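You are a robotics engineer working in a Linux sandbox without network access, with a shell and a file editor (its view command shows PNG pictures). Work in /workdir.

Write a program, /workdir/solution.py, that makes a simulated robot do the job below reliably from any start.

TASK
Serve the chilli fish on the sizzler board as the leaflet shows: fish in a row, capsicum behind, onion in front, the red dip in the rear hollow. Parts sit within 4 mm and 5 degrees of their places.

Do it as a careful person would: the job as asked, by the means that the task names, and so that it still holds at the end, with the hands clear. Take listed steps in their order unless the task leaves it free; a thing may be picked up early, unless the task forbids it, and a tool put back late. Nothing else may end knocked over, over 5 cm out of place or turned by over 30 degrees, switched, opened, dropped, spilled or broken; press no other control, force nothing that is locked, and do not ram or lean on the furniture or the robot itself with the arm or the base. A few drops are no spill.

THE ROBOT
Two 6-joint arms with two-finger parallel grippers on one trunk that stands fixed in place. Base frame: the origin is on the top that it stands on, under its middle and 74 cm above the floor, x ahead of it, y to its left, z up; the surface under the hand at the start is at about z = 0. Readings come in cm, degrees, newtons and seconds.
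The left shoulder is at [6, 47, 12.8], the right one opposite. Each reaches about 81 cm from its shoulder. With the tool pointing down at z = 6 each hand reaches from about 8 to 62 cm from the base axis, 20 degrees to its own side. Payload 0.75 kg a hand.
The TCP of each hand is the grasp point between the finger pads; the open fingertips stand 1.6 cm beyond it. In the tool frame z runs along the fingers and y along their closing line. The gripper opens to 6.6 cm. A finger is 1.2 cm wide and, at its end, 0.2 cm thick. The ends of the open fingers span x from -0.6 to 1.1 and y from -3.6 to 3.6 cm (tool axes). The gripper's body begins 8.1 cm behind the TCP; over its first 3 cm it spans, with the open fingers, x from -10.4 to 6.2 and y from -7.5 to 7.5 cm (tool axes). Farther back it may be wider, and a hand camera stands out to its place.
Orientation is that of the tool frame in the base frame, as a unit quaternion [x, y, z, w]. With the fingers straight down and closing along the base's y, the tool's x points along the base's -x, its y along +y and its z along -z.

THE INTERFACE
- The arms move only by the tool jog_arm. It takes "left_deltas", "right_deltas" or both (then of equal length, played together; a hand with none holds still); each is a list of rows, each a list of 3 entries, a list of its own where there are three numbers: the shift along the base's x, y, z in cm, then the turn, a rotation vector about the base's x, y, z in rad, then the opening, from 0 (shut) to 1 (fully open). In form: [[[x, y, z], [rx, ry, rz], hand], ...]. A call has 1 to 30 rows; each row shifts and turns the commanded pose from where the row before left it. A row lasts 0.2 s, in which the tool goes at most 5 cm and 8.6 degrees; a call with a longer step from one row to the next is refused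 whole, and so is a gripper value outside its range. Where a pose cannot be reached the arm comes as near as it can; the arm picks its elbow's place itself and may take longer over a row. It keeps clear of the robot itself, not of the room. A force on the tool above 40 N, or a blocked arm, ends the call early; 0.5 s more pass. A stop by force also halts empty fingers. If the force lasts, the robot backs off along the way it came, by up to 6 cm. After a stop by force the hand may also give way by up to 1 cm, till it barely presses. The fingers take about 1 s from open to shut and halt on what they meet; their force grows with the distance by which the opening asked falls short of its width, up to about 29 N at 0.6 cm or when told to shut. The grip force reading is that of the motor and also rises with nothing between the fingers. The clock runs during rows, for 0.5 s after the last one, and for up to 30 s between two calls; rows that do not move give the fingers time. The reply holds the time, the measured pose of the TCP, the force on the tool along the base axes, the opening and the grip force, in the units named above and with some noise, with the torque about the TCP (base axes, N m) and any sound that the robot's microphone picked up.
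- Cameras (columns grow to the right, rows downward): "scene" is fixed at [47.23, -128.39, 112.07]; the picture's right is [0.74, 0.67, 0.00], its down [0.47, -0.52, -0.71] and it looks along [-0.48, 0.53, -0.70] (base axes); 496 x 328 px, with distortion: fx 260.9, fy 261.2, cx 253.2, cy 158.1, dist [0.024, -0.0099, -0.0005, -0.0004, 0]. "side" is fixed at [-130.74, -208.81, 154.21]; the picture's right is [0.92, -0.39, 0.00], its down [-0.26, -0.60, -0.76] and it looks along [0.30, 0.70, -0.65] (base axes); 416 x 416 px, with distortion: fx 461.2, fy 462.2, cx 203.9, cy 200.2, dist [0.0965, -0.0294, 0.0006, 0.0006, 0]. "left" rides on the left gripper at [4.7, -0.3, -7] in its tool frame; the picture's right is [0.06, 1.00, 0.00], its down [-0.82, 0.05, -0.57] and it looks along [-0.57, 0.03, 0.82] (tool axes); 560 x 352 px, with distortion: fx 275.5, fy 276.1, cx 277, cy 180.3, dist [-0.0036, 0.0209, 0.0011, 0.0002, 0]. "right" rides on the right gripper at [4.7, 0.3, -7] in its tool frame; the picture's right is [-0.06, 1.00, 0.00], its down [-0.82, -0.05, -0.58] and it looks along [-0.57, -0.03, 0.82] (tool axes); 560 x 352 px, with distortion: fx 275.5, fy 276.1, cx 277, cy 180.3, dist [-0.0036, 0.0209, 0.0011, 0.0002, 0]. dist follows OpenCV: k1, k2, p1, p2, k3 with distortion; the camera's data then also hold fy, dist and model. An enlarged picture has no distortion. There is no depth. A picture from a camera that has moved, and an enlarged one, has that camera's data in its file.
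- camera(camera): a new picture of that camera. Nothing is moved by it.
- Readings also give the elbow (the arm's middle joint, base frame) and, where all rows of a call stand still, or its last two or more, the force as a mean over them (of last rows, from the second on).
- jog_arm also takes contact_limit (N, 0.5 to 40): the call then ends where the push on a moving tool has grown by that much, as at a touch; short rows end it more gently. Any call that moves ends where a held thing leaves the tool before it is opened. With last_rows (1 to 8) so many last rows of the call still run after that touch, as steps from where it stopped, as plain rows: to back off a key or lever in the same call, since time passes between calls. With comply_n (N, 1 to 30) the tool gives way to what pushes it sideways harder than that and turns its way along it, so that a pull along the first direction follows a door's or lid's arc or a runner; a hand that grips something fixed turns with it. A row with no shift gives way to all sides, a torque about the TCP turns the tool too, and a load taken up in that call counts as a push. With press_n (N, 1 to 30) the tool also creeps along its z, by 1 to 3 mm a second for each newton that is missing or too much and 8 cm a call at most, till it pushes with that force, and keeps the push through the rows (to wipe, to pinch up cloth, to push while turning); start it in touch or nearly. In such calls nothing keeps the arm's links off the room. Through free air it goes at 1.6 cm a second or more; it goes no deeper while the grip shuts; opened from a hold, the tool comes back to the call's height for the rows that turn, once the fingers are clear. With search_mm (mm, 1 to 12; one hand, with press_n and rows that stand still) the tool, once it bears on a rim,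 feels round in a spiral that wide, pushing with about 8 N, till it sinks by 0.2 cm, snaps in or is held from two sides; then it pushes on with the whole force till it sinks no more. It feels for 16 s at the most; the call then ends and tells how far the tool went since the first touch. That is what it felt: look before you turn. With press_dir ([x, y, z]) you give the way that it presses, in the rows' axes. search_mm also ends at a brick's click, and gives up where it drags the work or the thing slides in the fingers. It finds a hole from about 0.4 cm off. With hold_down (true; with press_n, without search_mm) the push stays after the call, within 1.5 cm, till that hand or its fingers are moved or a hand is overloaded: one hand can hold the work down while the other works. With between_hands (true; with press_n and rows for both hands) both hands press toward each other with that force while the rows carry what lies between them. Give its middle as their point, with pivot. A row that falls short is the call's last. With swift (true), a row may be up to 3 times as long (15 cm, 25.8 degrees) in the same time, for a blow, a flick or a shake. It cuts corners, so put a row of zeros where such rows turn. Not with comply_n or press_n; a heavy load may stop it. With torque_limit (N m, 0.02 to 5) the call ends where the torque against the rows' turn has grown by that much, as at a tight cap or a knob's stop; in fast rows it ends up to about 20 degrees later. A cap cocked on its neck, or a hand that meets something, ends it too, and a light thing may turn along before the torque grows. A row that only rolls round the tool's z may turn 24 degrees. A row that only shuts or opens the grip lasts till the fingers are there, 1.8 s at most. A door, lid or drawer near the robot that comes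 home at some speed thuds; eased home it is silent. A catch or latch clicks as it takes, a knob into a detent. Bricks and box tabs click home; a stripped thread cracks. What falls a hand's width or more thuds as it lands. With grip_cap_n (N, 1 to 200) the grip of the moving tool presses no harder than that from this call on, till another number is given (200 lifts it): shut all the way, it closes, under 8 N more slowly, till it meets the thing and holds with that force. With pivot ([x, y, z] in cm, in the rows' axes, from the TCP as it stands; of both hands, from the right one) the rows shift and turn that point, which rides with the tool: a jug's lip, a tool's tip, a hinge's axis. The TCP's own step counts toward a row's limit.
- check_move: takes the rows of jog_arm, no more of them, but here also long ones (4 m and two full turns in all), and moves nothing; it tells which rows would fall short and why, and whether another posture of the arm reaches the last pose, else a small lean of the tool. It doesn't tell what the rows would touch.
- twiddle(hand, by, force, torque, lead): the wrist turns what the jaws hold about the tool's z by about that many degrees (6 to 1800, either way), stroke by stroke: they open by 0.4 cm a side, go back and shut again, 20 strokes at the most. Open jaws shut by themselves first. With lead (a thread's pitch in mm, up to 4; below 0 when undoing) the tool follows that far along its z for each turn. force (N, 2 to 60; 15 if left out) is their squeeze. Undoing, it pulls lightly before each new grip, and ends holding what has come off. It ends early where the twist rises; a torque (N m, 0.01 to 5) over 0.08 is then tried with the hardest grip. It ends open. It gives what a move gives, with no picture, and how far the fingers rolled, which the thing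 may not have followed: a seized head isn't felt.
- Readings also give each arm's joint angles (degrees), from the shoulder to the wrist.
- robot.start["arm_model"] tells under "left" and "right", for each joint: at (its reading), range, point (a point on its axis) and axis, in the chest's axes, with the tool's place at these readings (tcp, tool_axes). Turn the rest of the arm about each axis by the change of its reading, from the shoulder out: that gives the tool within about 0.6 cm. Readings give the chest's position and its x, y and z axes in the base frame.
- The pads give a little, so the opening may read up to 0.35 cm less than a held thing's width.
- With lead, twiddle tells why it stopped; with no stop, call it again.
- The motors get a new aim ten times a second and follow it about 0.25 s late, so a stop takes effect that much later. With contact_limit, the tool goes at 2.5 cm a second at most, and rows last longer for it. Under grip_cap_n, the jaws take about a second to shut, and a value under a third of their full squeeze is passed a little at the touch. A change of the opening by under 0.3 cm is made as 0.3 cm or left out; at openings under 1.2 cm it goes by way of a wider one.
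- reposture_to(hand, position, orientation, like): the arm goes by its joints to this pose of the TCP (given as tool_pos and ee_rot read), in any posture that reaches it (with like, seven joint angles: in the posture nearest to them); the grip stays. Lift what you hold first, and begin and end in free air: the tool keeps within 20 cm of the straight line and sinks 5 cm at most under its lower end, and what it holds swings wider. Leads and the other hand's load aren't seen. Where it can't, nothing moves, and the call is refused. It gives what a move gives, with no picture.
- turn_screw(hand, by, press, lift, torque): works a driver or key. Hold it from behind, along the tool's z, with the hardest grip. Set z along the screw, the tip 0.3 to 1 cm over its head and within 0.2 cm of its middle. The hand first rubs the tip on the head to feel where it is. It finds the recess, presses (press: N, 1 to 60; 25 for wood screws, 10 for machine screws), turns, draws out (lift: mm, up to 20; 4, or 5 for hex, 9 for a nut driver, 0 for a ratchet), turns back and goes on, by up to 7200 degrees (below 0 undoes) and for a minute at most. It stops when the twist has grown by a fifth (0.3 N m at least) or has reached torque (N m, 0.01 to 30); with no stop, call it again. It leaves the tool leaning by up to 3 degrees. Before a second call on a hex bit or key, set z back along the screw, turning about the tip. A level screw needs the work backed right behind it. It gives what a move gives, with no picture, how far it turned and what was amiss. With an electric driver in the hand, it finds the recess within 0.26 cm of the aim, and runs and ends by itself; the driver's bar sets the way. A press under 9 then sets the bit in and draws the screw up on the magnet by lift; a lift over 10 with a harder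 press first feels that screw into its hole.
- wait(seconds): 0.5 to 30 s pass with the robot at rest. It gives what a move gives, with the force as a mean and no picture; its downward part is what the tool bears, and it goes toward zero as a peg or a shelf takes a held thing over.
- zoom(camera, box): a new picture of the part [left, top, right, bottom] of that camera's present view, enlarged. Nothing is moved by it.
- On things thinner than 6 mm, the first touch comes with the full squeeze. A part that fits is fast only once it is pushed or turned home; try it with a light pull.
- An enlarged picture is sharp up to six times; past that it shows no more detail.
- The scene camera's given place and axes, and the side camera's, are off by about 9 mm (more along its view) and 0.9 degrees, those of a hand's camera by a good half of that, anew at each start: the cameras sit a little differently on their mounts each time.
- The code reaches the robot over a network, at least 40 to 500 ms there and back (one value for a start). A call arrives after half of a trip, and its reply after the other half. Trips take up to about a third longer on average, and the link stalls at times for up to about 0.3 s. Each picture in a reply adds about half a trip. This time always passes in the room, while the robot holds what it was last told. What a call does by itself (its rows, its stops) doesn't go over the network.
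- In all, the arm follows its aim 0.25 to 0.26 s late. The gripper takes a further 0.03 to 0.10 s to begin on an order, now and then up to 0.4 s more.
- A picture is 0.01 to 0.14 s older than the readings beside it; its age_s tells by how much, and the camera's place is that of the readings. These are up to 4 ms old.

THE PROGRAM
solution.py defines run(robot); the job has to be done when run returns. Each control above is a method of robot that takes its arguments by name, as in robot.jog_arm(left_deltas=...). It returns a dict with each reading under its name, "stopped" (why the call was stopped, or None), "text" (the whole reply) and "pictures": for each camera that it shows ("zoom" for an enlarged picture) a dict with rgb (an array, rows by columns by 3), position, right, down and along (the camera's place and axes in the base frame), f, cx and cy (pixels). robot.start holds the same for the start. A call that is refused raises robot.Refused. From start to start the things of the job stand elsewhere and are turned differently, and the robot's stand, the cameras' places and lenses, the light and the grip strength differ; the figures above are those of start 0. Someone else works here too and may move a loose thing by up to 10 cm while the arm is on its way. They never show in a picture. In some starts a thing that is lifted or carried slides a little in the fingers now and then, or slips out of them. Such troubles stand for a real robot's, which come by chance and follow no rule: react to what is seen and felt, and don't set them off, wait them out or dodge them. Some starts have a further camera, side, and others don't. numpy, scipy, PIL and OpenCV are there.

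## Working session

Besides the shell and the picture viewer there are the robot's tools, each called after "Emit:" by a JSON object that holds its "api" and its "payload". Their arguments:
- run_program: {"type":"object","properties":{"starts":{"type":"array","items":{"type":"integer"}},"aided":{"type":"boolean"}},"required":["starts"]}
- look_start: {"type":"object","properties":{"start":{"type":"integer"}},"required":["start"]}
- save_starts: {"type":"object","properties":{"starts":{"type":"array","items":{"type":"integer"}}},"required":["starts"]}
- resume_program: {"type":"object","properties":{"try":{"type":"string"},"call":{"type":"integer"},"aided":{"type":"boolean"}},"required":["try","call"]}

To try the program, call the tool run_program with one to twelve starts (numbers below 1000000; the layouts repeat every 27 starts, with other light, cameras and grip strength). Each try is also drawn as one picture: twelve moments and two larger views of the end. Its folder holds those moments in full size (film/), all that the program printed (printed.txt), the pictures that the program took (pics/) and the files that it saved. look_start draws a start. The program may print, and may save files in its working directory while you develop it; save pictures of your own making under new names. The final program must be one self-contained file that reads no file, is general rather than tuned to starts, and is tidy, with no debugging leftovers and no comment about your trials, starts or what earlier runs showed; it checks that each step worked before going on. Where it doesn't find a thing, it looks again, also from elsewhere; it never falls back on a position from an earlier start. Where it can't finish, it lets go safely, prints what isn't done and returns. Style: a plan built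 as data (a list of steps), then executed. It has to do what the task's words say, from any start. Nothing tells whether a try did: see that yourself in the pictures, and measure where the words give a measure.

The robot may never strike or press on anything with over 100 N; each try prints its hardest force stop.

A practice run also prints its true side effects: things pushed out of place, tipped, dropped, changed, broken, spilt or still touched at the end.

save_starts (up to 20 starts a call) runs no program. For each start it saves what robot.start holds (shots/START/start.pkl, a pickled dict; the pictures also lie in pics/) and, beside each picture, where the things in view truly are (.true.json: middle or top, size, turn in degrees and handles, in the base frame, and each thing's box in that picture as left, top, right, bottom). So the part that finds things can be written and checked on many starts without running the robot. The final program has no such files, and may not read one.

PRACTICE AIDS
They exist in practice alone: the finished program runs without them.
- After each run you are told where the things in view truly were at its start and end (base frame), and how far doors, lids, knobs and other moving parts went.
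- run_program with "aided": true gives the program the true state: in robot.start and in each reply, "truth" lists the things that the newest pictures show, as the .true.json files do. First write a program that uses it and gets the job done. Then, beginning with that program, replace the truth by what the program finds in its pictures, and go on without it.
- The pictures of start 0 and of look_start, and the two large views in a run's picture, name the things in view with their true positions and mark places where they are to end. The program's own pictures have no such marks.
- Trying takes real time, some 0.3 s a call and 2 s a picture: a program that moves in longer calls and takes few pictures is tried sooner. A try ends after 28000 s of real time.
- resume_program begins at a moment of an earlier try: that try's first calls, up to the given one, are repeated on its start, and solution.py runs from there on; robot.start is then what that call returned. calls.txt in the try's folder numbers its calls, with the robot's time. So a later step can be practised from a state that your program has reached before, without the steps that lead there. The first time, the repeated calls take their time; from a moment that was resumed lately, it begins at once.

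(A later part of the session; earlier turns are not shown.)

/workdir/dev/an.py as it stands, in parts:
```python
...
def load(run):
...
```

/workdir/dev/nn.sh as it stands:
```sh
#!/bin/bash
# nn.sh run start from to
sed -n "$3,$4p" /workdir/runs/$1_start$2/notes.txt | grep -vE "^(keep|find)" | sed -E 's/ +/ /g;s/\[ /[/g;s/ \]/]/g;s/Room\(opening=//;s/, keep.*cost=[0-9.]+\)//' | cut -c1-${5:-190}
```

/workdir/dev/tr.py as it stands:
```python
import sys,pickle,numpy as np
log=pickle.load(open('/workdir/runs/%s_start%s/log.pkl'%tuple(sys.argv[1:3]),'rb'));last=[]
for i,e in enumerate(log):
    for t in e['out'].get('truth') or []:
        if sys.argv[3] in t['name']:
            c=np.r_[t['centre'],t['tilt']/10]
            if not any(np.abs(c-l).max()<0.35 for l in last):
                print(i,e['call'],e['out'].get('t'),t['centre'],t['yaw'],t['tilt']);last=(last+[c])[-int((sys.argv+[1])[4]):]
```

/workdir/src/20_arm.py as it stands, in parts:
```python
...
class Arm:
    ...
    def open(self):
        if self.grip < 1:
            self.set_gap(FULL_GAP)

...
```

```bash
cd /workdir; grep -nE "TROUBLE|FINAL|CRASH|examine|UNSERVE|IN THE WAY|GO FAILED" runs/024_*/notes.txt | sed 's/runs.024_start//; s/.notes.txt//' | cut -c1-420; cat runs/024_*/printed.txt
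```

```text
100:194:TROUBLE fish the left arm was stopped (stopped in row 9 (left hand): the held thing left the tool; the commanded pose is now the measured one)
100:215:   examine fish best 0.75 tilt 167 upright 0.58 [35.64 -0.51  4.49] TRUE-est [-0.02  0.04 -0.4 ] yaw 58.4 tilt 168 pic 283
100:227:TROUBLE fish the left arm was stopped (stopped in row 8 (left hand): the held thing left the tool; the commanded pose is now the measured one)
100:360:   examine fish best 0.71 tilt 169 upright 0.57 [36.77  4.11  4.45] TRUE-est [-0.02 -0.07 -0.34] yaw 11.1 tilt 168 pic 459
100:384:   examine fish best 0.78 tilt 166 upright 0.60 [27.06 44.03  2.94] TRUE-est [-0.01 -0.07 -0.34] yaw 45.0 tilt 168 pic 488
100:405:   examine fish best 0.81 tilt 90 upright 0.00 [47.5  42.93  1.9 ] TRUE-est [-0.08  0.14 -0.09] yaw -2.0 tilt 87 pic 520
100:517:GO FAILED 660 [-0.05 -0.1  -0.61  0.21  0.16  0.1 ] [41.35 12.98  4.59] [ 1.  -1.   1.5] 0.0 [  42.04   36.82   69.32    5.15   80.52 -141.57]
100:518:TROUBLE capsicum the left arm was stopped (stopped in row 4 (left hand): the held thing left the tool; the commanded pose is now the measured one)
100:567:TROUBLE capsicum the right arm was stopped (stopped in row 2 (right hand): the held thing left the tool; the commanded pose is now the measured one)
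100:597:   examine capsicum best 0.72 tilt 91 upright 0.29 [ 28.05 -43.53   1.24] TRUE-est [ 0.21 -0.13 -0.12] yaw -5.2 tilt 90 pic 800
100:950:FINAL di(-0.1 0.1 0.0|0|0) fi(0.1 -0.0 0.0|-1|0) fi(0.1 -0.2 0.0|0|0) fi(-0.0 -0.1 0.0|-2|0) fi(0.3 0.0 0.0|-1|0) fi(0.1 -0.1 0.0|1|0) ca(0.0 -0.2 0.0|0|0) ca(0.1 0.0 0.0|-1|0) on(0.2 -0.1 0.0|0|0) on(0.1 -0.1 0.0|0|0) so(0.1 -0.1 0.0|0|0) ch(0.1 0.1 0.0|0|0) sp(0.0 -0.1 0.0|1|0) li(0.2 -0.1 0.0|0|0) t=2155 spent 43 cpu 133
101:47:TROUBLE dish the left arm was stopped (stopped in row 5 (left hand): the held thing left the tool; the commanded pose is now the measured one)
101:557:FINAL di(0.1 0.0 0.0|1|0) fi(0.1 0.1 0.0|-2|0) fi(0.0 0.2 0.0|-1|0) fi(-0.3 0.1 0.0|-3|0) fi(-0.1 -0.1 0.0|0|0) fi(-0.2 -0.1 0.0|1|0) ca(0.0 -0.1 0.0|-1|0) ca(-0.0 0.1 0.0|-1|0) on(0.0 0.3 0.0|-1|0) on(-0.1 0.0 0.0|-1|0) so(0.1 0.0 0.0|0|0) ch(-0.1 0.1 0.0|0|0) sp(-0.1 0.1 0.0|-1|0) li(0.0 -0.2 0.0|0|0) t=1388 spent 21 cpu 76
104:209:GO FAILED 275 [ 0.02  0.07  0.11  0.01  0.01 -0.02] [ 37.4  -29.31   3.85] [ 0.7 -0.1 -1.4] 0.0 [ 36.97  26.95  94.78 -14.68  86.86 -23.29]
104:210:TROUBLE fish the right arm was stopped (stopped in row 3 (right hand): the held thing left the tool; the commanded pose is now the measured one)
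104:693:FINAL di(0.1 0.1 0.0|1|0) fi(-0.2 0.0 0.0|0|0) fi(-0.2 -0.2 0.0|-1|0) fi(-0.1 -0.2 0.0|-1|0) fi(0.0 -0.1 0.0|-2|0) fi(-0.2 -0.2 0.0|-2|0) ca(-0.1 0.1 0.0|-1|0) ca(0.0 -0.2 0.0|-1|0) on(-0.2 0.1 0.0|-1|0) on(-0.2 -0.2 0.0|-1|0) so(0.1 0.2 0.0|0|0) ch(0.1 0.0 0.0|0|0) sp(0.3 -0.0 0.0|0|0) li(0.0 0.2 0.0|0|0) t=1450 spent 25 cpu 97
83:762:FINAL di(-0.0 -0.0 0.0|0|0) fi(0.1 -0.0 0.0|1|0) fi(0.1 -0.0 0.0|0|0) fi(0.1 -0.1 0.0|-1|0) fi(-0.1 0.0 0.0|-1|0) fi(-0.1 -0.1 0.0|-1|0) ca(0.2 -0.0 0.0|0|0) ca(-0.0 -0.1 0.0|-1|0) on(0.0 0.2 0.0|0|0) on(0.1 0.0 0.0|-1|0) so(0.1 -0.3 0.0|0|0) ch(-0.0 -0.1 0.0|0|0) sp(-0.1 0.0 0.0|0|0) li(0.1 -0.1 0.0|0|0) t=1624 spent 25 cpu 93
84:488:GO FAILED 625 [ 0.03 -0.09 -0.08  0.12  0.18 -0.04] [34.2  17.3   5.16] [-0.2  0.3  0.6] 0.0 [  47.53   17.91  100.36   -0.5    59.19 -137.65]
84:489:TROUBLE onion the left arm was stopped (stopped in row 5 (left hand): the held thing left the tool; the commanded pose is now the measured one)
84:779:FINAL di(0.1 0.2 0.0|0|0) fi(0.1 -0.3 0.0|1|0) fi(-0.0 -0.1 0.0|1|0) fi(-0.0 -0.1 0.0|0|0) fi(0.1 0.0 0.0|0|0) fi(-0.2 0.1 0.0|-1|0) ca(0.1 -0.1 0.0|2|0) ca(-0.0 -0.2 0.0|-2|0) on(-0.1 -0.1 0.0|-1|0) on(-0.3 -0.1 0.0|-1|0) so(0.1 0.1 0.0|0|0) ch(0.0 0.1 0.0|0|0) sp(-0.2 -0.1 0.0|0|0) li(0.1 -0.1 0.0|0|0) t=1925 spent 28 cpu 97
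86:426:TROUBLE onion the right arm was stopped (stopped in row 15 (right hand): the held thing left the tool; the commanded pose is now the measured one)
86:455:   examine onion best 0.67 tilt 88 upright 0.31 [40.14 -8.98  3.21] TRUE-est [ 0.01  0.14 -0.14] yaw 4.4 tilt 90 pic 588
86:561:TROUBLE onion the board is not where it was
86:765:FINAL di(0.0 -0.1 0.0|1|0) fi(-0.0 0.1 0.0|-1|0) fi(-0.1 0.1 0.0|-1|0) fi(-0.1 0.0 0.0|-2|0) fi(-0.1 -0.2 0.0|-3|0) fi(-0.1 -0.1 0.0|-2|0) ca(0.1 0.2 0.0|-1|0) ca(-0.1 -0.3 0.0|0|0) on(0.0 0.1 0.0|-2|0) on(-0.3 -0.1 0.0|-1|0) so(-0.1 0.3 0.0|0|0) ch(-0.1 0.2 0.0|0|0) sp(-0.0 -0.1 0.0|0|0) li(-0.0 0.1 0.0|0|0) t=1684 spent 30 cpu 102
87:49:GO FAILED 63 [-0.04  0.01  0.1  -0.19 -0.09  0.82] [33.35 43.54  8.64] [-0.1  0.1 -2.8] 0.0 [  1.74 -17.05 138.49  10.06  45.55  -4.89]
87:50:TROUBLE dish the left arm was stopped (stopped in row 9 (left hand): the held thing left the tool; the commanded pose is now the measured one)
87:76:GO FAILED 106 [ 0.07 -0.02  0.1  -0.23 -0.22 -0.2 ] [32.65 43.47  8.66] [ 0.2 -0.8 -2.3] 0.7899175879182067 [ -4.73 -21.41 144.65  25.69  42.03 159.86]
87:77:TROUBLE dish the left arm was stopped (stopped in row 9 (left hand): the held thing left the tool; the commanded pose is now the measured one)
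87:207:   examine fish best 0.36 tilt 105 upright 0.19 [ 28.72 -29.42   2.15] TRUE-est [ 0.84 -0.02 -0.22] yaw -69.8 tilt 0 pic 300
87:208:TROUBLE fish it cannot be made out how the fish lies
87:360:TROUBLE capsicum the left arm was stopped (stopped in row 9 (left hand): the held thing left the tool; the commanded pose is now the measured one)
87:704:FINAL di(0.0 -0.0 0.0|1|0) fi(0.2 0.1 0.0|0|0) fi(0.1 -0.0 0.0|-1|0) fi(-0.0 0.1 0.0|-1|0) fi(0.1 -0.1 0.0|-2|0) fi(0.0 -0.2 0.0|-1|0) ca(0.1 -0.2 0.0|-1|0) ca(0.1 -0.1 0.0|0|0) on(0.1 -0.1 0.0|-1|0) on(-0.1 0.0 0.0|-1|0) so(-0.1 0.1 0.0|0|0) ch(0.3 -0.0 0.0|0|0) sp(0.2 -0.1 0.0|0|0) li(0.1 -0.1 0.0|0|0) t=1618 spent 34 cpu 100
90:100:TROUBLE fish the fish is not where it was
90:551:TROUBLE spoon the fingers do not get down beside the spoon
90:572:TROUBLE spoon the fingers do not get down beside the spoon
90:593:TROUBLE spoon the fingers do not get down beside the spoon
90:614:TROUBLE spoon the fingers do not get down beside the spoon
90:635:TROUBLE spoon the fingers do not get down beside the spoon
90:658:TROUBLE spoon the fingers do not get down beside the spoon
90:682:TROUBLE spoon the spoon has left the fingers
90:849:FINAL di(0.2 0.1 0.0|0|0) fi(0.1 -0.2 0.0|-1|0) fi(0.2 -0.1 0.0|0|0) fi(-0.1 -0.1 0.0|0|0) fi(-0.3 0.0 0.0|-1|0) fi(-0.4 -0.0 0.0|0|0) ca(-0.0 -0.1 0.0|0|0) ca(-0.2 -0.0 0.0|-1|0) on(0.1 -0.2 0.0|0|0) on(-0.2 0.1 0.0|0|0) so(-0.0 0.1 0.0|0|0) ch(0.2 0.1 0.0|0|0) sp(-0.0 0.3 0.0|0|0) li(0.0 -0.2 0.0|0|0) t=2274 spent 47 cpu 135
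92:235:TROUBLE fish the fish is not where it was
92:416:TROUBLE capsicum the fingers did not close on the capsicum as they should
92:781:FINAL di(0.1 0.1 0.0|0|0) fi(-0.0 -0.1 0.0|-2|0) fi(0.2 0.1 0.0|-1|0) fi(0.0 -0.1 0.0|1|0) fi(-0.2 -0.1 0.0|0|0) fi(-0.2 0.0 0.0|-1|0) ca(0.2 -0.2 0.0|0|0) ca(0.0 -0.1 0.0|0|0) on(-0.1 -0.0 0.0|0|0) on(-0.0 -0.1 0.0|-1|0) so(0.1 0.1 0.0|0|0) ch(0.1 -0.0 0.0|0|0) sp(0.1 -0.0 0.0|-1|0) li(0.1 -0.2 0.0|0|0) t=1686 spent 31 cpu 106
93:138:TROUBLE fish the left arm was stopped (stopped in row 7 (left hand): the held thing left the tool; the commanded pose is now the measured one)
93:157:   examine fish best 0.75 tilt 43 upright 0.00 [32.37  6.85  3.38] TRUE-est [ 0.02  0.01 -0.06] yaw -8.9 tilt 43 pic 226
93:189:TROUBLE fish the left arm was stopped (stopped in row 12 (left hand): the held thing left the tool; the commanded pose is now the measured one)
93:804:FINAL di(0.0 0.1 0.0|0|0) fi(-0.0 -0.2 0.0|-1|0) fi(-0.0 0.0 0.0|0|0) fi(0.1 -0.2 0.0|0|0) fi(-0.0 -0.2 0.0|-2|0) fi(0.1 -0.2 0.0|-1|0) ca(0.0 0.0 0.0|1|0) ca(0.1 -0.2 0.0|-1|0) on(-0.0 0.0 0.0|0|0) on(-0.1 -0.0 0.0|-1|0) so(0.1 -0.2 0.0|0|0) ch(0.1 -0.1 0.0|0|0) sp(-0.1 0.2 0.0|-1|0) li(-0.2 -0.2 0.0|0|0) t=1901 spent 33 cpu 110
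96:185:TROUBLE fish the fish is not where it was
96:748:FINAL di(-0.0 0.2 0.0|-1|0) fi(0.1 0.0 0.0|1|1) fi(-0.0 0.1 0.0|0|1) fi(0.0 0.0 0.0|0|1) fi(0.0 0.0 0.0|0|1) fi(0.0 -0.1 0.0|0|1) ca(0.2 -0.1 0.1|-1|0) ca(0.1 -0.0 0.1|0|0) on(0.0 -0.1 0.0|0|0) on(-0.1 -0.0 0.0|1|0) so(0.0 0.0 0.0|0|0) ch(-0.1 0.0 0.0|0|0) sp(-0.1 -0.1 0.0|0|0) li(-0.1 0.0 0.0|0|0) t=1516 spent 26 cpu 103
98:797:FINAL di(0.1 -0.2 0.0|0|0) fi(0.0 -0.0 0.0|0|0) fi(-0.0 -0.1 0.0|0|0) fi(-0.1 0.0 0.0|-1|0) fi(-0.1 0.0 0.0|0|0) fi(-0.0 0.0 0.0|-2|0) ca(-0.0 -0.0 0.0|0|0) ca(-0.2 0.1 0.0|0|0) on(-0.1 0.0 0.0|0|0) on(0.1 0.3 0.0|1|0) so(-0.1 0.0 0.0|0|0) ch(-0.1 0.2 0.0|0|0) sp(0.0 0.0 0.0|0|0) li(-0.1 -0.0 0.0|0|0) t=1750 spent 26 cpu 97
```

View /workdir/runs/024_start90/film.png

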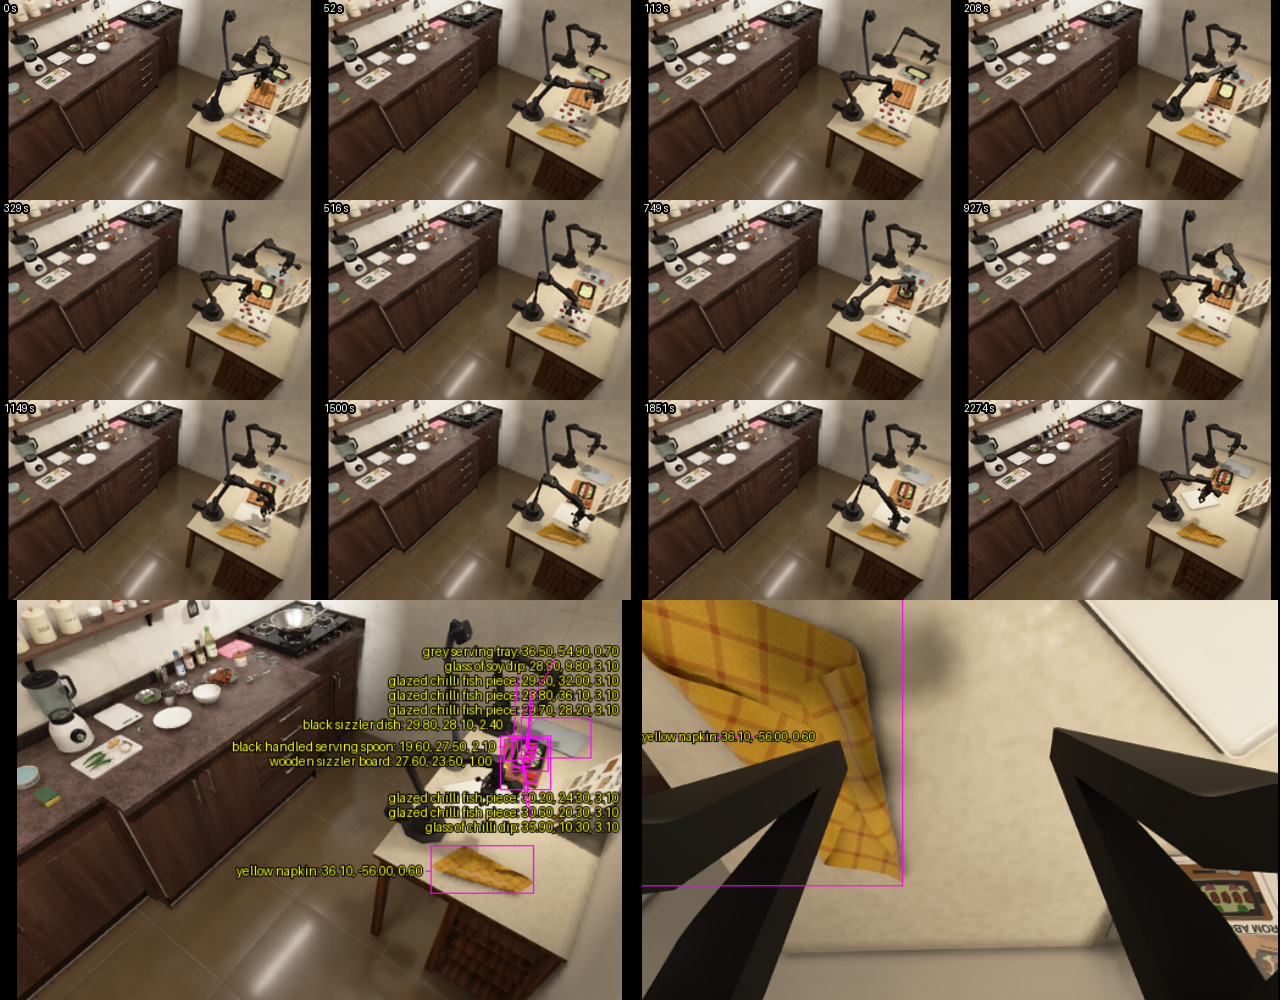

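```bash
cd /workdir; dev/nn.sh 024 90 530 720 170; python3 dev/tr.py 024 90 board | tail -30;  python3 dev/tr.py 024 90 "white food" | tail -30; python3 dev/tr.py 024 90 spoon | tail -30
```

```text
 feel 0.98 44 0.02 [0.04 0.14 0.19 -0.56 -0.94 -0.] tilt 1.1 gap 5.35 TRUE-est [0.13 -0.05 -0.26] yaw -120.1 tilt 0 pic 656
 align dish 0.53 11 0.12 [-0.09 0.22 0.05 0.14 -0.01 0.09]
 align board 0.88 77 0.04 [-0.02 -0.01 -0. 0.07 -0.01 -0.03]
 put [-0.03 -0.05 -4.52 0.05 -0.13 -0.22] 0.00
 feel 0.97 47 0.02 [-0.03 0.15 -0.03 -0.11 0.48 0.] tilt 0.7 gap 5.35 TRUE-est [0.15 -0.05 -0.08] yaw -119.8 tilt 0 pic 659
 align dish 0.35 7 0.15 [-0.1 0.25 0.07 0.17 0.02 0.06]
 align board 0.94 73 0.04 [0.04 -0.01 0.02 0.04 0.09 0.02]
 put [0.12 0. -0.52 -0.02 -0.16 -0.] 0.00
 set [0.05 0.11 -0.13 0.08 0.18 -0.23] [0.3 0.6 0.8] drop 0.00
 align dish 0.39 9 0.11 [-0.14 0.2 0.04 0.14 -0.01 0.15]
 align board 0.98 93 0.04 [0.04 0.05 0.09 -0.11 0. 0.26]
 measure chilli dip 0.97 51 0.01 [43.31 -9.62 1.32] -175.0 TRUE-est [0.16 -0.01 0.08] yaw -120.0 tilt 0 pic 667
CHECK chilli dip 2 0.14 -90.0 t=1405 (0.2 0.2 0.0|0|0)
 align tray 0.99 101 0.05 [0.12 -0.09 0.05 0.33 -0.22 0.11]
 measure spoon 0.67 50 0.06 [47.47 -43.6 0.] 179.1 TRUE-est [0.33 -0.13 -0.01] yaw -0.0 tilt 0 pic 669
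CHECK spoon 0 55.26 -96.0 t=1410 far
LEG right [2.3 0. 0.9] 1.40 tip 0.50 lean -10 cost 15.7 [47.47 -43.6] -> [27.07 7.75 1.4] -84 tilt 0
 home spoon 0.77 29 0.08 [47.36 -43.73 -0.04] 178.8 TRUE-est [0.44 -0.01 0.03] yaw 0.3 tilt 0 pic 671
 home spoon 1.06 27 0.08 [47.55 -43.64 -0.09] 178.8 TRUE-est [0.25 -0.1 0.08] yaw 0.3 tilt 0 pic 675
 home spoon 0.97 26 0.09 [47.58 -43.73 -0.07] 177.6 TRUE-est [0.22 -0.01 0.06] yaw 0.4 tilt 0 pic 678
 at 0.2 [-0.35 -0.08 -1. -0. 0.03 0.01] [-7.4 -0.2 28.3]
TROUBLE spoon the fingers do not get down beside the spoon
SURVEY, missing []
 align tray 1.00 32 0.05 [0.08 0.05 0. -0. -0. -0.08]
 measure spoon 0.83 50 0.05 [47.66 -43.66 -0.] 178.4 TRUE-est [0.22 -0.17 -0.01] yaw -0.4 tilt 0 pic 710
CHECK spoon 0 55.39 -96.6 t=1494 far
LEG right [3.8 0. 1.] 1.40 tip 0.85 lean -10 cost 17.6 [47.66 -43.66] -> [27.08 7.76 1.4] -84 tilt 0
 home spoon 0.86 35 0.09 [47.49 -43.73 0.07] 178.6 TRUE-est [0.39 -0.1 -0.08] yaw -0.6 tilt 0 pic 712
 home spoon 0.60 37 0.11 [47.69 -43.8 0.02] 177.2 TRUE-est [0.19 -0.03 -0.03] yaw 0.8 tilt 0 pic 715
 home spoon 0.67 34 0.12 [47.7 -43.76 -0.05] 177.6 TRUE-est [0.18 -0.07 0.04] yaw 0.4 tilt 0 pic 718
 at 0.2 [-0.24 -0.07 -0.52 -0. 0.02 0.] [-2.9 1. 20.]
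TROUBLE spoon the fingers do not get down beside the spoon
SURVEY, missing []
 align tray 1.00 31 0.05 [0.08 0.06 0. 0. -0. -0.1]
 measure spoon 0.92 50 0.05 [47.66 -43.69 -0.01] 178.3 TRUE-est [0.22 -0.15 -0.] yaw -0.3 tilt 0 pic 750
CHECK spoon 0 55.41 -96.7 t=1574 far
LEG right [2.3 0. 1.] 1.40 tip 0.85 lean -10 cost 18.6 [47.66 -43.69] -> [27.08 7.75 1.4] -84 tilt 0
 home spoon 0.93 30 0.08 [47.59 -43.77 0.05] 178.4 TRUE-est [0.3 -0.07 -0.06] yaw -0.4 tilt 0 pic 752
 home spoon 0.70 29 0.09 [47.6 -43.75 0.06] 177.5 TRUE-est [0.29 -0.09 -0.07] yaw 0.5 tilt 0 pic 756
 home spoon 0.78 31 0.09 [47.55 -43.71 0.1] 177.9 TRUE-est [0.33 -0.14 -0.11] yaw 0.1 tilt 0 pic 759
 at 0.2 [-0.21 0.05 -0.32 -0. 0.01 -0.] [-0.4 -0.7 22.3]
TROUBLE spoon the fingers do not get down beside the spoon
SURVEY, missing []
 align tray 1.00 33 0.05 [0.09 0.03 0. -0. -0. -0.08]
 measure spoon 0.94 50 0.04 [47.68 -43.73 -0.01] 178.3 TRUE-est [0.19 -0.12 -0.] yaw -0.3 tilt 0 pic 793
CHECK spoon 0 55.45 -96.7 t=1662 far
LEG right [3.8 0. 1.] 1.40 tip 0.75 lean 0 cost 19.6 [47.68 -43.73] -> [27.06 7.75 1.4] -84 tilt 0
 home spoon 0.95 36 0.07 [47.6 -43.8 0.04] 178.2 TRUE-est [0.27 -0.04 -0.05] yaw -0.2 tilt 0 pic 795
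 home spoon 0.83 37 0.08 [47.6 -43.72 0.1] 178.1 TRUE-est [0.27 -0.12 -0.11] yaw -0.1 tilt 0 pic 799
 home spoon 0.93 36 0.09 [47.58 -43.69 0.1] 178.3 TRUE-est [0.29 -0.15 -0.11] yaw -0.3 tilt 0 pic 801
 at 0.2 [-0.19 -0.01 -0.32 -0. 0.01 -0.] [-1.9 -0.3 18.3]
TROUBLE spoon the fingers do not get down beside the spoon
SURVEY, missing []
 align tray 1.00 32 0.05 [0.1 0.04 0. 0. -0. -0.13]
 measure spoon 0.93 50 0.05 [47.68 -43.71 -0.01] 178.2 TRUE-est [0.21 -0.13 -0.] yaw -0.2 tilt 0 pic 833
CHECK spoon 0 55.44 -96.8 t=1742 far
LEG right [2.3 0. 1.] 1.40 tip 0.75 lean 0 cost 20.6 [47.68 -43.72] -> [27.06 7.74 1.4] -84 tilt 0
 home spoon 0.91 29 0.06 [47.58 -43.77 0.05] 178.3 TRUE-est [0.31 -0.07 -0.06] yaw -0.2 tilt 0 pic 835
 home spoon 0.70 31 0.07 [47.65 -43.81 0.06] 177.1 TRUE-est [0.24 -0.04 -0.07] yaw 0.9 tilt 0 pic 839
 home spoon 0.80 29 0.07 [47.58 -43.65 0.13] 178.6 TRUE-est [0.31 -0.19 -0.14] yaw -0.6 tilt 0 pic 841
 at 0.2 [-0.12 -0.05 -0.31 -0. 0.01 -0.] [-2.5 0.6 20.4]
TROUBLE spoon the fingers do not get down beside the spoon
SURVEY, missing []
 align tray 1.00 32 0.05 [0.12 0.05 0. 0. -0. -0.1]
 measure spoon 0.89 50 0.05 [47.68 -43.75 -0.01] 178.1 TRUE-est [0.22 -0.08 0.] yaw -0.0 tilt 0 pic 874
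CHECK spoon 0 55.47 -97.0 t=1826 far
LEG right [3.8 0. 1.] 1.40 tip 0.96 lean -20 cost 21.5 [47.68 -43.75] -> [27.06 7.74 1.4] -84 tilt 0
 home spoon 0.94 38 0.11 [47.54 -43.81 0.03] 178.0 TRUE-est [0.36 -0.02 -0.04] yaw 0.0 tilt 0 pic 876
 home spoon 0.86 36 0.12 [47.56 -43.76 0.1] 177.9 TRUE-est [0.34 -0.08 -0.11] yaw 0.1 tilt 0 pic 879
 home spoon 0.78 37 0.13 [47.51 -43.71 0.13] 178.1 TRUE-est [0.39 -0.13 -0.14] yaw 0.0 tilt 0 pic 882
 at 0.2 [-0.23 -0. -0.31 -0. 0.01 0.] [6.2 -0.5 19.9]
TROUBLE spoon the fingers do not get down beside the spoon
SURVEY, missing []
 align tray 1.00 31 0.05 [0.1 0.04 0. 0. 0. -0.12]
 measure spoon 0.95 50 0.04 [47.66 -43.81 -0.01] 177.7 TRUE-est [0.21 -0.04 0.] yaw 0.3 tilt 0 pic 917
CHECK spoon 0 55.52 -97.3 t=1914 far
LEG right [2.3 0. 1.] 1.40 tip 0.96 lean -20 cost 21.6 [47.66 -43.81] -> [27.07 7.75 1.4] -84 tilt 0
 home spoon 0.94 32 0.10 [47.65 -43.89 -0.02] 177.6 TRUE-est [0.22 0.04 0.01] yaw 0.4 tilt 0 pic 919
 home spoon 0.89 30 0.10 [47.54 -43.75 0.06] 177.8 TRUE-est [0.32 -0.1 -0.07] yaw 0.2 tilt 0 pic 923
 home spoon 0.95 29 0.12 [47.8 -43.99 -0.11] 177.5 TRUE-est [0.07 0.13 0.1] yaw 0.5 tilt 0 pic 926
 at 0.2 [0.08 -0.03 -0. -0. -0. -0.] [-2.6 0. 2.3]
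 shut 1.74 1.40 15.60
 feel 0.98 27 0.14 [0.1 -0.19 0.06 -0.8 -0.5 -0.79] tilt 0.6 gap 1.65 TRUE-est [0.22 -0.03 -0.04] yaw 0.7 tilt 3 pic 930
TROUBLE spoon the spoon has left the fingers
SURVEY, missing []
 align tray 0.99 47 0.05 [0.04 0.05 0. 0. -0. 0.05]
 measure spoon 0.99 50 0.04 [37.78 -14.26 -0.] -121.2 TRUE-est [-0.06 0.03 -0.01] yaw -0.4 tilt 0 pic 964
CHECK spoon 0 45.66 -36.6 t=2022 far
LEG right [3.8 0. 1.] 1.40 tip 0.75 lean 0 cost 13.4 [37.78 -14.26] -> [25.87 -7.58 0.4] 139 tilt 0
 home spoon 0.96 37 0.07 [37.85 -14.3 -0.05] -121.2 TRUE-est [-0.13 0.07 0.04] yaw -0.5 tilt 0 pic 966
 home spoon 0.98 37 0.08 [37.8 -14.18 -0.07] -121.2 TRUE-est [-0.08 -0.05 0.06] yaw -0.5 tilt 0 pic 970
0 start 0.0 [35.2, 3.7, 1.0] -85.0 0
931 jog_arm 1952.7 [27.6, 23.5, 1.0] -84.0 0
0 start 0.0 [37.5, -30.5, 0.7] -90.0 0
677 jog_arm 1431.0 [37.9, -30.5, 0.7] -90.0 0
681 jog_arm 1437.8 [37.3, -30.6, 0.7] -91.0 0
845 jog_arm 1768.7 [36.9, -30.6, 0.7] -91.0 0
888 jog_arm 1857.1 [36.2, -30.5, 0.7] -92.0 0
928 jog_arm 1944.2 [36.3, -30.9, 0.7] -92.0 0
929 jog_arm 1946.5 [36.0, -31.3, 2.6] -92.0 10
931 jog_arm 1952.7 [19.5, -15.2, 0.7] -40.0 0
0 start 0.0 [47.7, -43.7, 0.7] 179.0 0
927 jog_arm 1937.8 [47.8, -44.1, 0.7] 177.0 0
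929 jog_arm 1946.5 [47.6, -44.1, 4.6] 178.0 3
931 jog_arm 1952.7 [37.9, -14.2, 0.7] -121.0 0
976 jog_arm 2048.4 [38.1, -14.2, 5.5] -121.0 0
978 jog_arm 2053.7 [26.0, -7.4, 4.2] 140.0 1
982 jog_arm 2059.2 [25.8, -7.3, 2.4] 140.0 1
983 jog_arm 2061.1 [25.7, -7.4, 2.0] 140.0 1
988 jog_arm 2069.8 [25.9, -7.2, 1.4] 140.0 1
1008 jog_arm 2118.7 [25.9, -7.0, 4.7] 140.0 1
1010 jog_arm 2125.2 [19.4, 27.4, 7.2] -84.0 3
1014 jog_arm 2131.1 [19.5, 27.5, 3.3] -85.0 3
1018 jog_arm 2137.9 [19.6, 27.5, 2.4] -84.0 2
```

```bash
cd /workdir; ls runs/024_start90/pics | sed -n '1,3p;$p'; cat dev/sm.py | head -50; python3 - <<'E'
import pickle
L=pickle.load(open('runs/024_start90/log.pkl','rb'))
for i in (669,671,675,678,930):
    print(i,[ (t['name'],t['centre'],t['yaw'],t.get('size')) for t in L[i]['out'].get('truth',[]) if 'spoon' in t['name'] or 'tray' in t['name']])
E
```

```text
000_left.json
000_left.png
000_right.json
999_right.png
"""sm.py PREFIX start:idx ... [-c colour]"""
from show import *
a=sys.argv[2:];col=None;cols=None;sc=1
if '-c' in a: i=a.index('-c');col=a[i+1];del a[i:i+2]
if '-n' in a: i=a.index('-n');cols=int(a[i+1]);del a[i:i+2]
I=[];c={}
for x in a:
    n,ids=x.split(':');run=glob.glob('runs/%s_start%s'%(sys.argv[1],n))[0]
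    if n not in c: c={n:views_of(run)}
    log,arms,F=c[n]
    for i in map(int,ids.split(',')):
        if any(f['i']==i for f in F): I.append(overlay(log,arms,F,i,1,col))
        else: I.append(img(mkview(log[i],arms)))
cols=cols or (2 if len(I)<5 else 3);grid(I,cols,sc=min(1,1400/560/cols))
669 [('black handled serving spoon', [47.7, -43.7, 0.7], 179.0, [18.8, 3.8, 1.4]), ('white food tray', [37.5, -30.5, 0.7], -90.0, [24.0, 30.0, 1.3]), ('grey serving tray', [37.9, 41.5, 0.7], -101.0, [24.0, 30.0, 1.3])]
671 [('black handled serving spoon', [47.7, -43.7, 0.7], 179.0, [18.8, 3.8, 1.4]), ('white food tray', [37.5, -30.5, 0.7], -90.0, [24.0, 30.0, 1.3]), ('grey serving tray', [37.9, 41.5, 0.7], -101.0, [24.0, 30.0, 1.3])]
675 [('black handled serving spoon', [47.7, -43.7, 0.7], 179.0, [18.8, 3.8, 1.4]), ('white food tray', [37.5, -30.5, 0.7], -90.0, [24.0, 30.0, 1.3]), ('grey serving tray', [37.9, 41.5, 0.7], -101.0, [24.0, 30.0, 1.3])]
678 [('black handled serving spoon', [47.7, -43.7, 0.7], 178.0, [18.8, 3.8, 1.4]), ('white food tray', [37.9, -30.5, 0.7], -90.0, [24.0, 30.0, 1.3]), ('grey serving tray', [37.9, 41.5, 0.7], -101.0, [24.0, 30.0, 1.3])]
930 [('black handled serving spoon', [47.6, -44.1, 4.6], 178.0, [18.8, 3.8, 1.4]), ('white food tray', [36.0, -31.3, 2.6], -92.0, [24.0, 30.0, 1.3])]
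```

```bash
cd /workdir; cd dev; python3 sm.py 2>/dev/null; cd ..; PYTHONPATH=dev python3 dev/sm.py 024 90:669,671,675,678,926,930 -n 2
```

```text
Traceback (most recent call last):
  File "/workdir/dev/sm.py", line 2, in <module>
    from show import *
  File "/workdir/dev/show.py", line 1, in <module>
    from lib import *
  File "/workdir/dev/lib.py", line 2, in <module>
    for f in sorted(glob.glob('/workdir/src/[1-8]*.py')): exec(compile(open(f).read(),f,'exec'))
                                                          ~~~~^^^^^^^^^^^^^^^^^^^^^^^^^^^^^^^^^^
  File "/workdir/src/10_geom.py", line 6, in <module>
    import cv2
ModuleNotFoundError: No module named 'cv2'
```

View /workdir/pics/m.png

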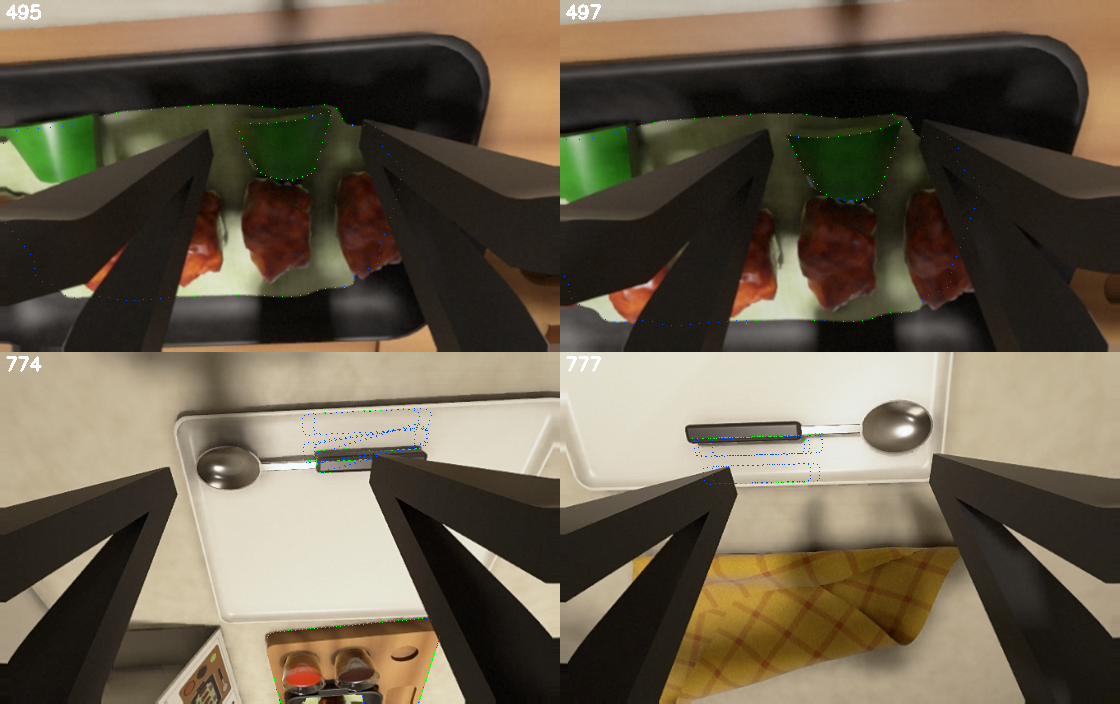

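```bash
cd /workdir; python3 dev/sm.py 024 90:669,671,675,678,926,930 -n 2
```

```text
(no output)
```

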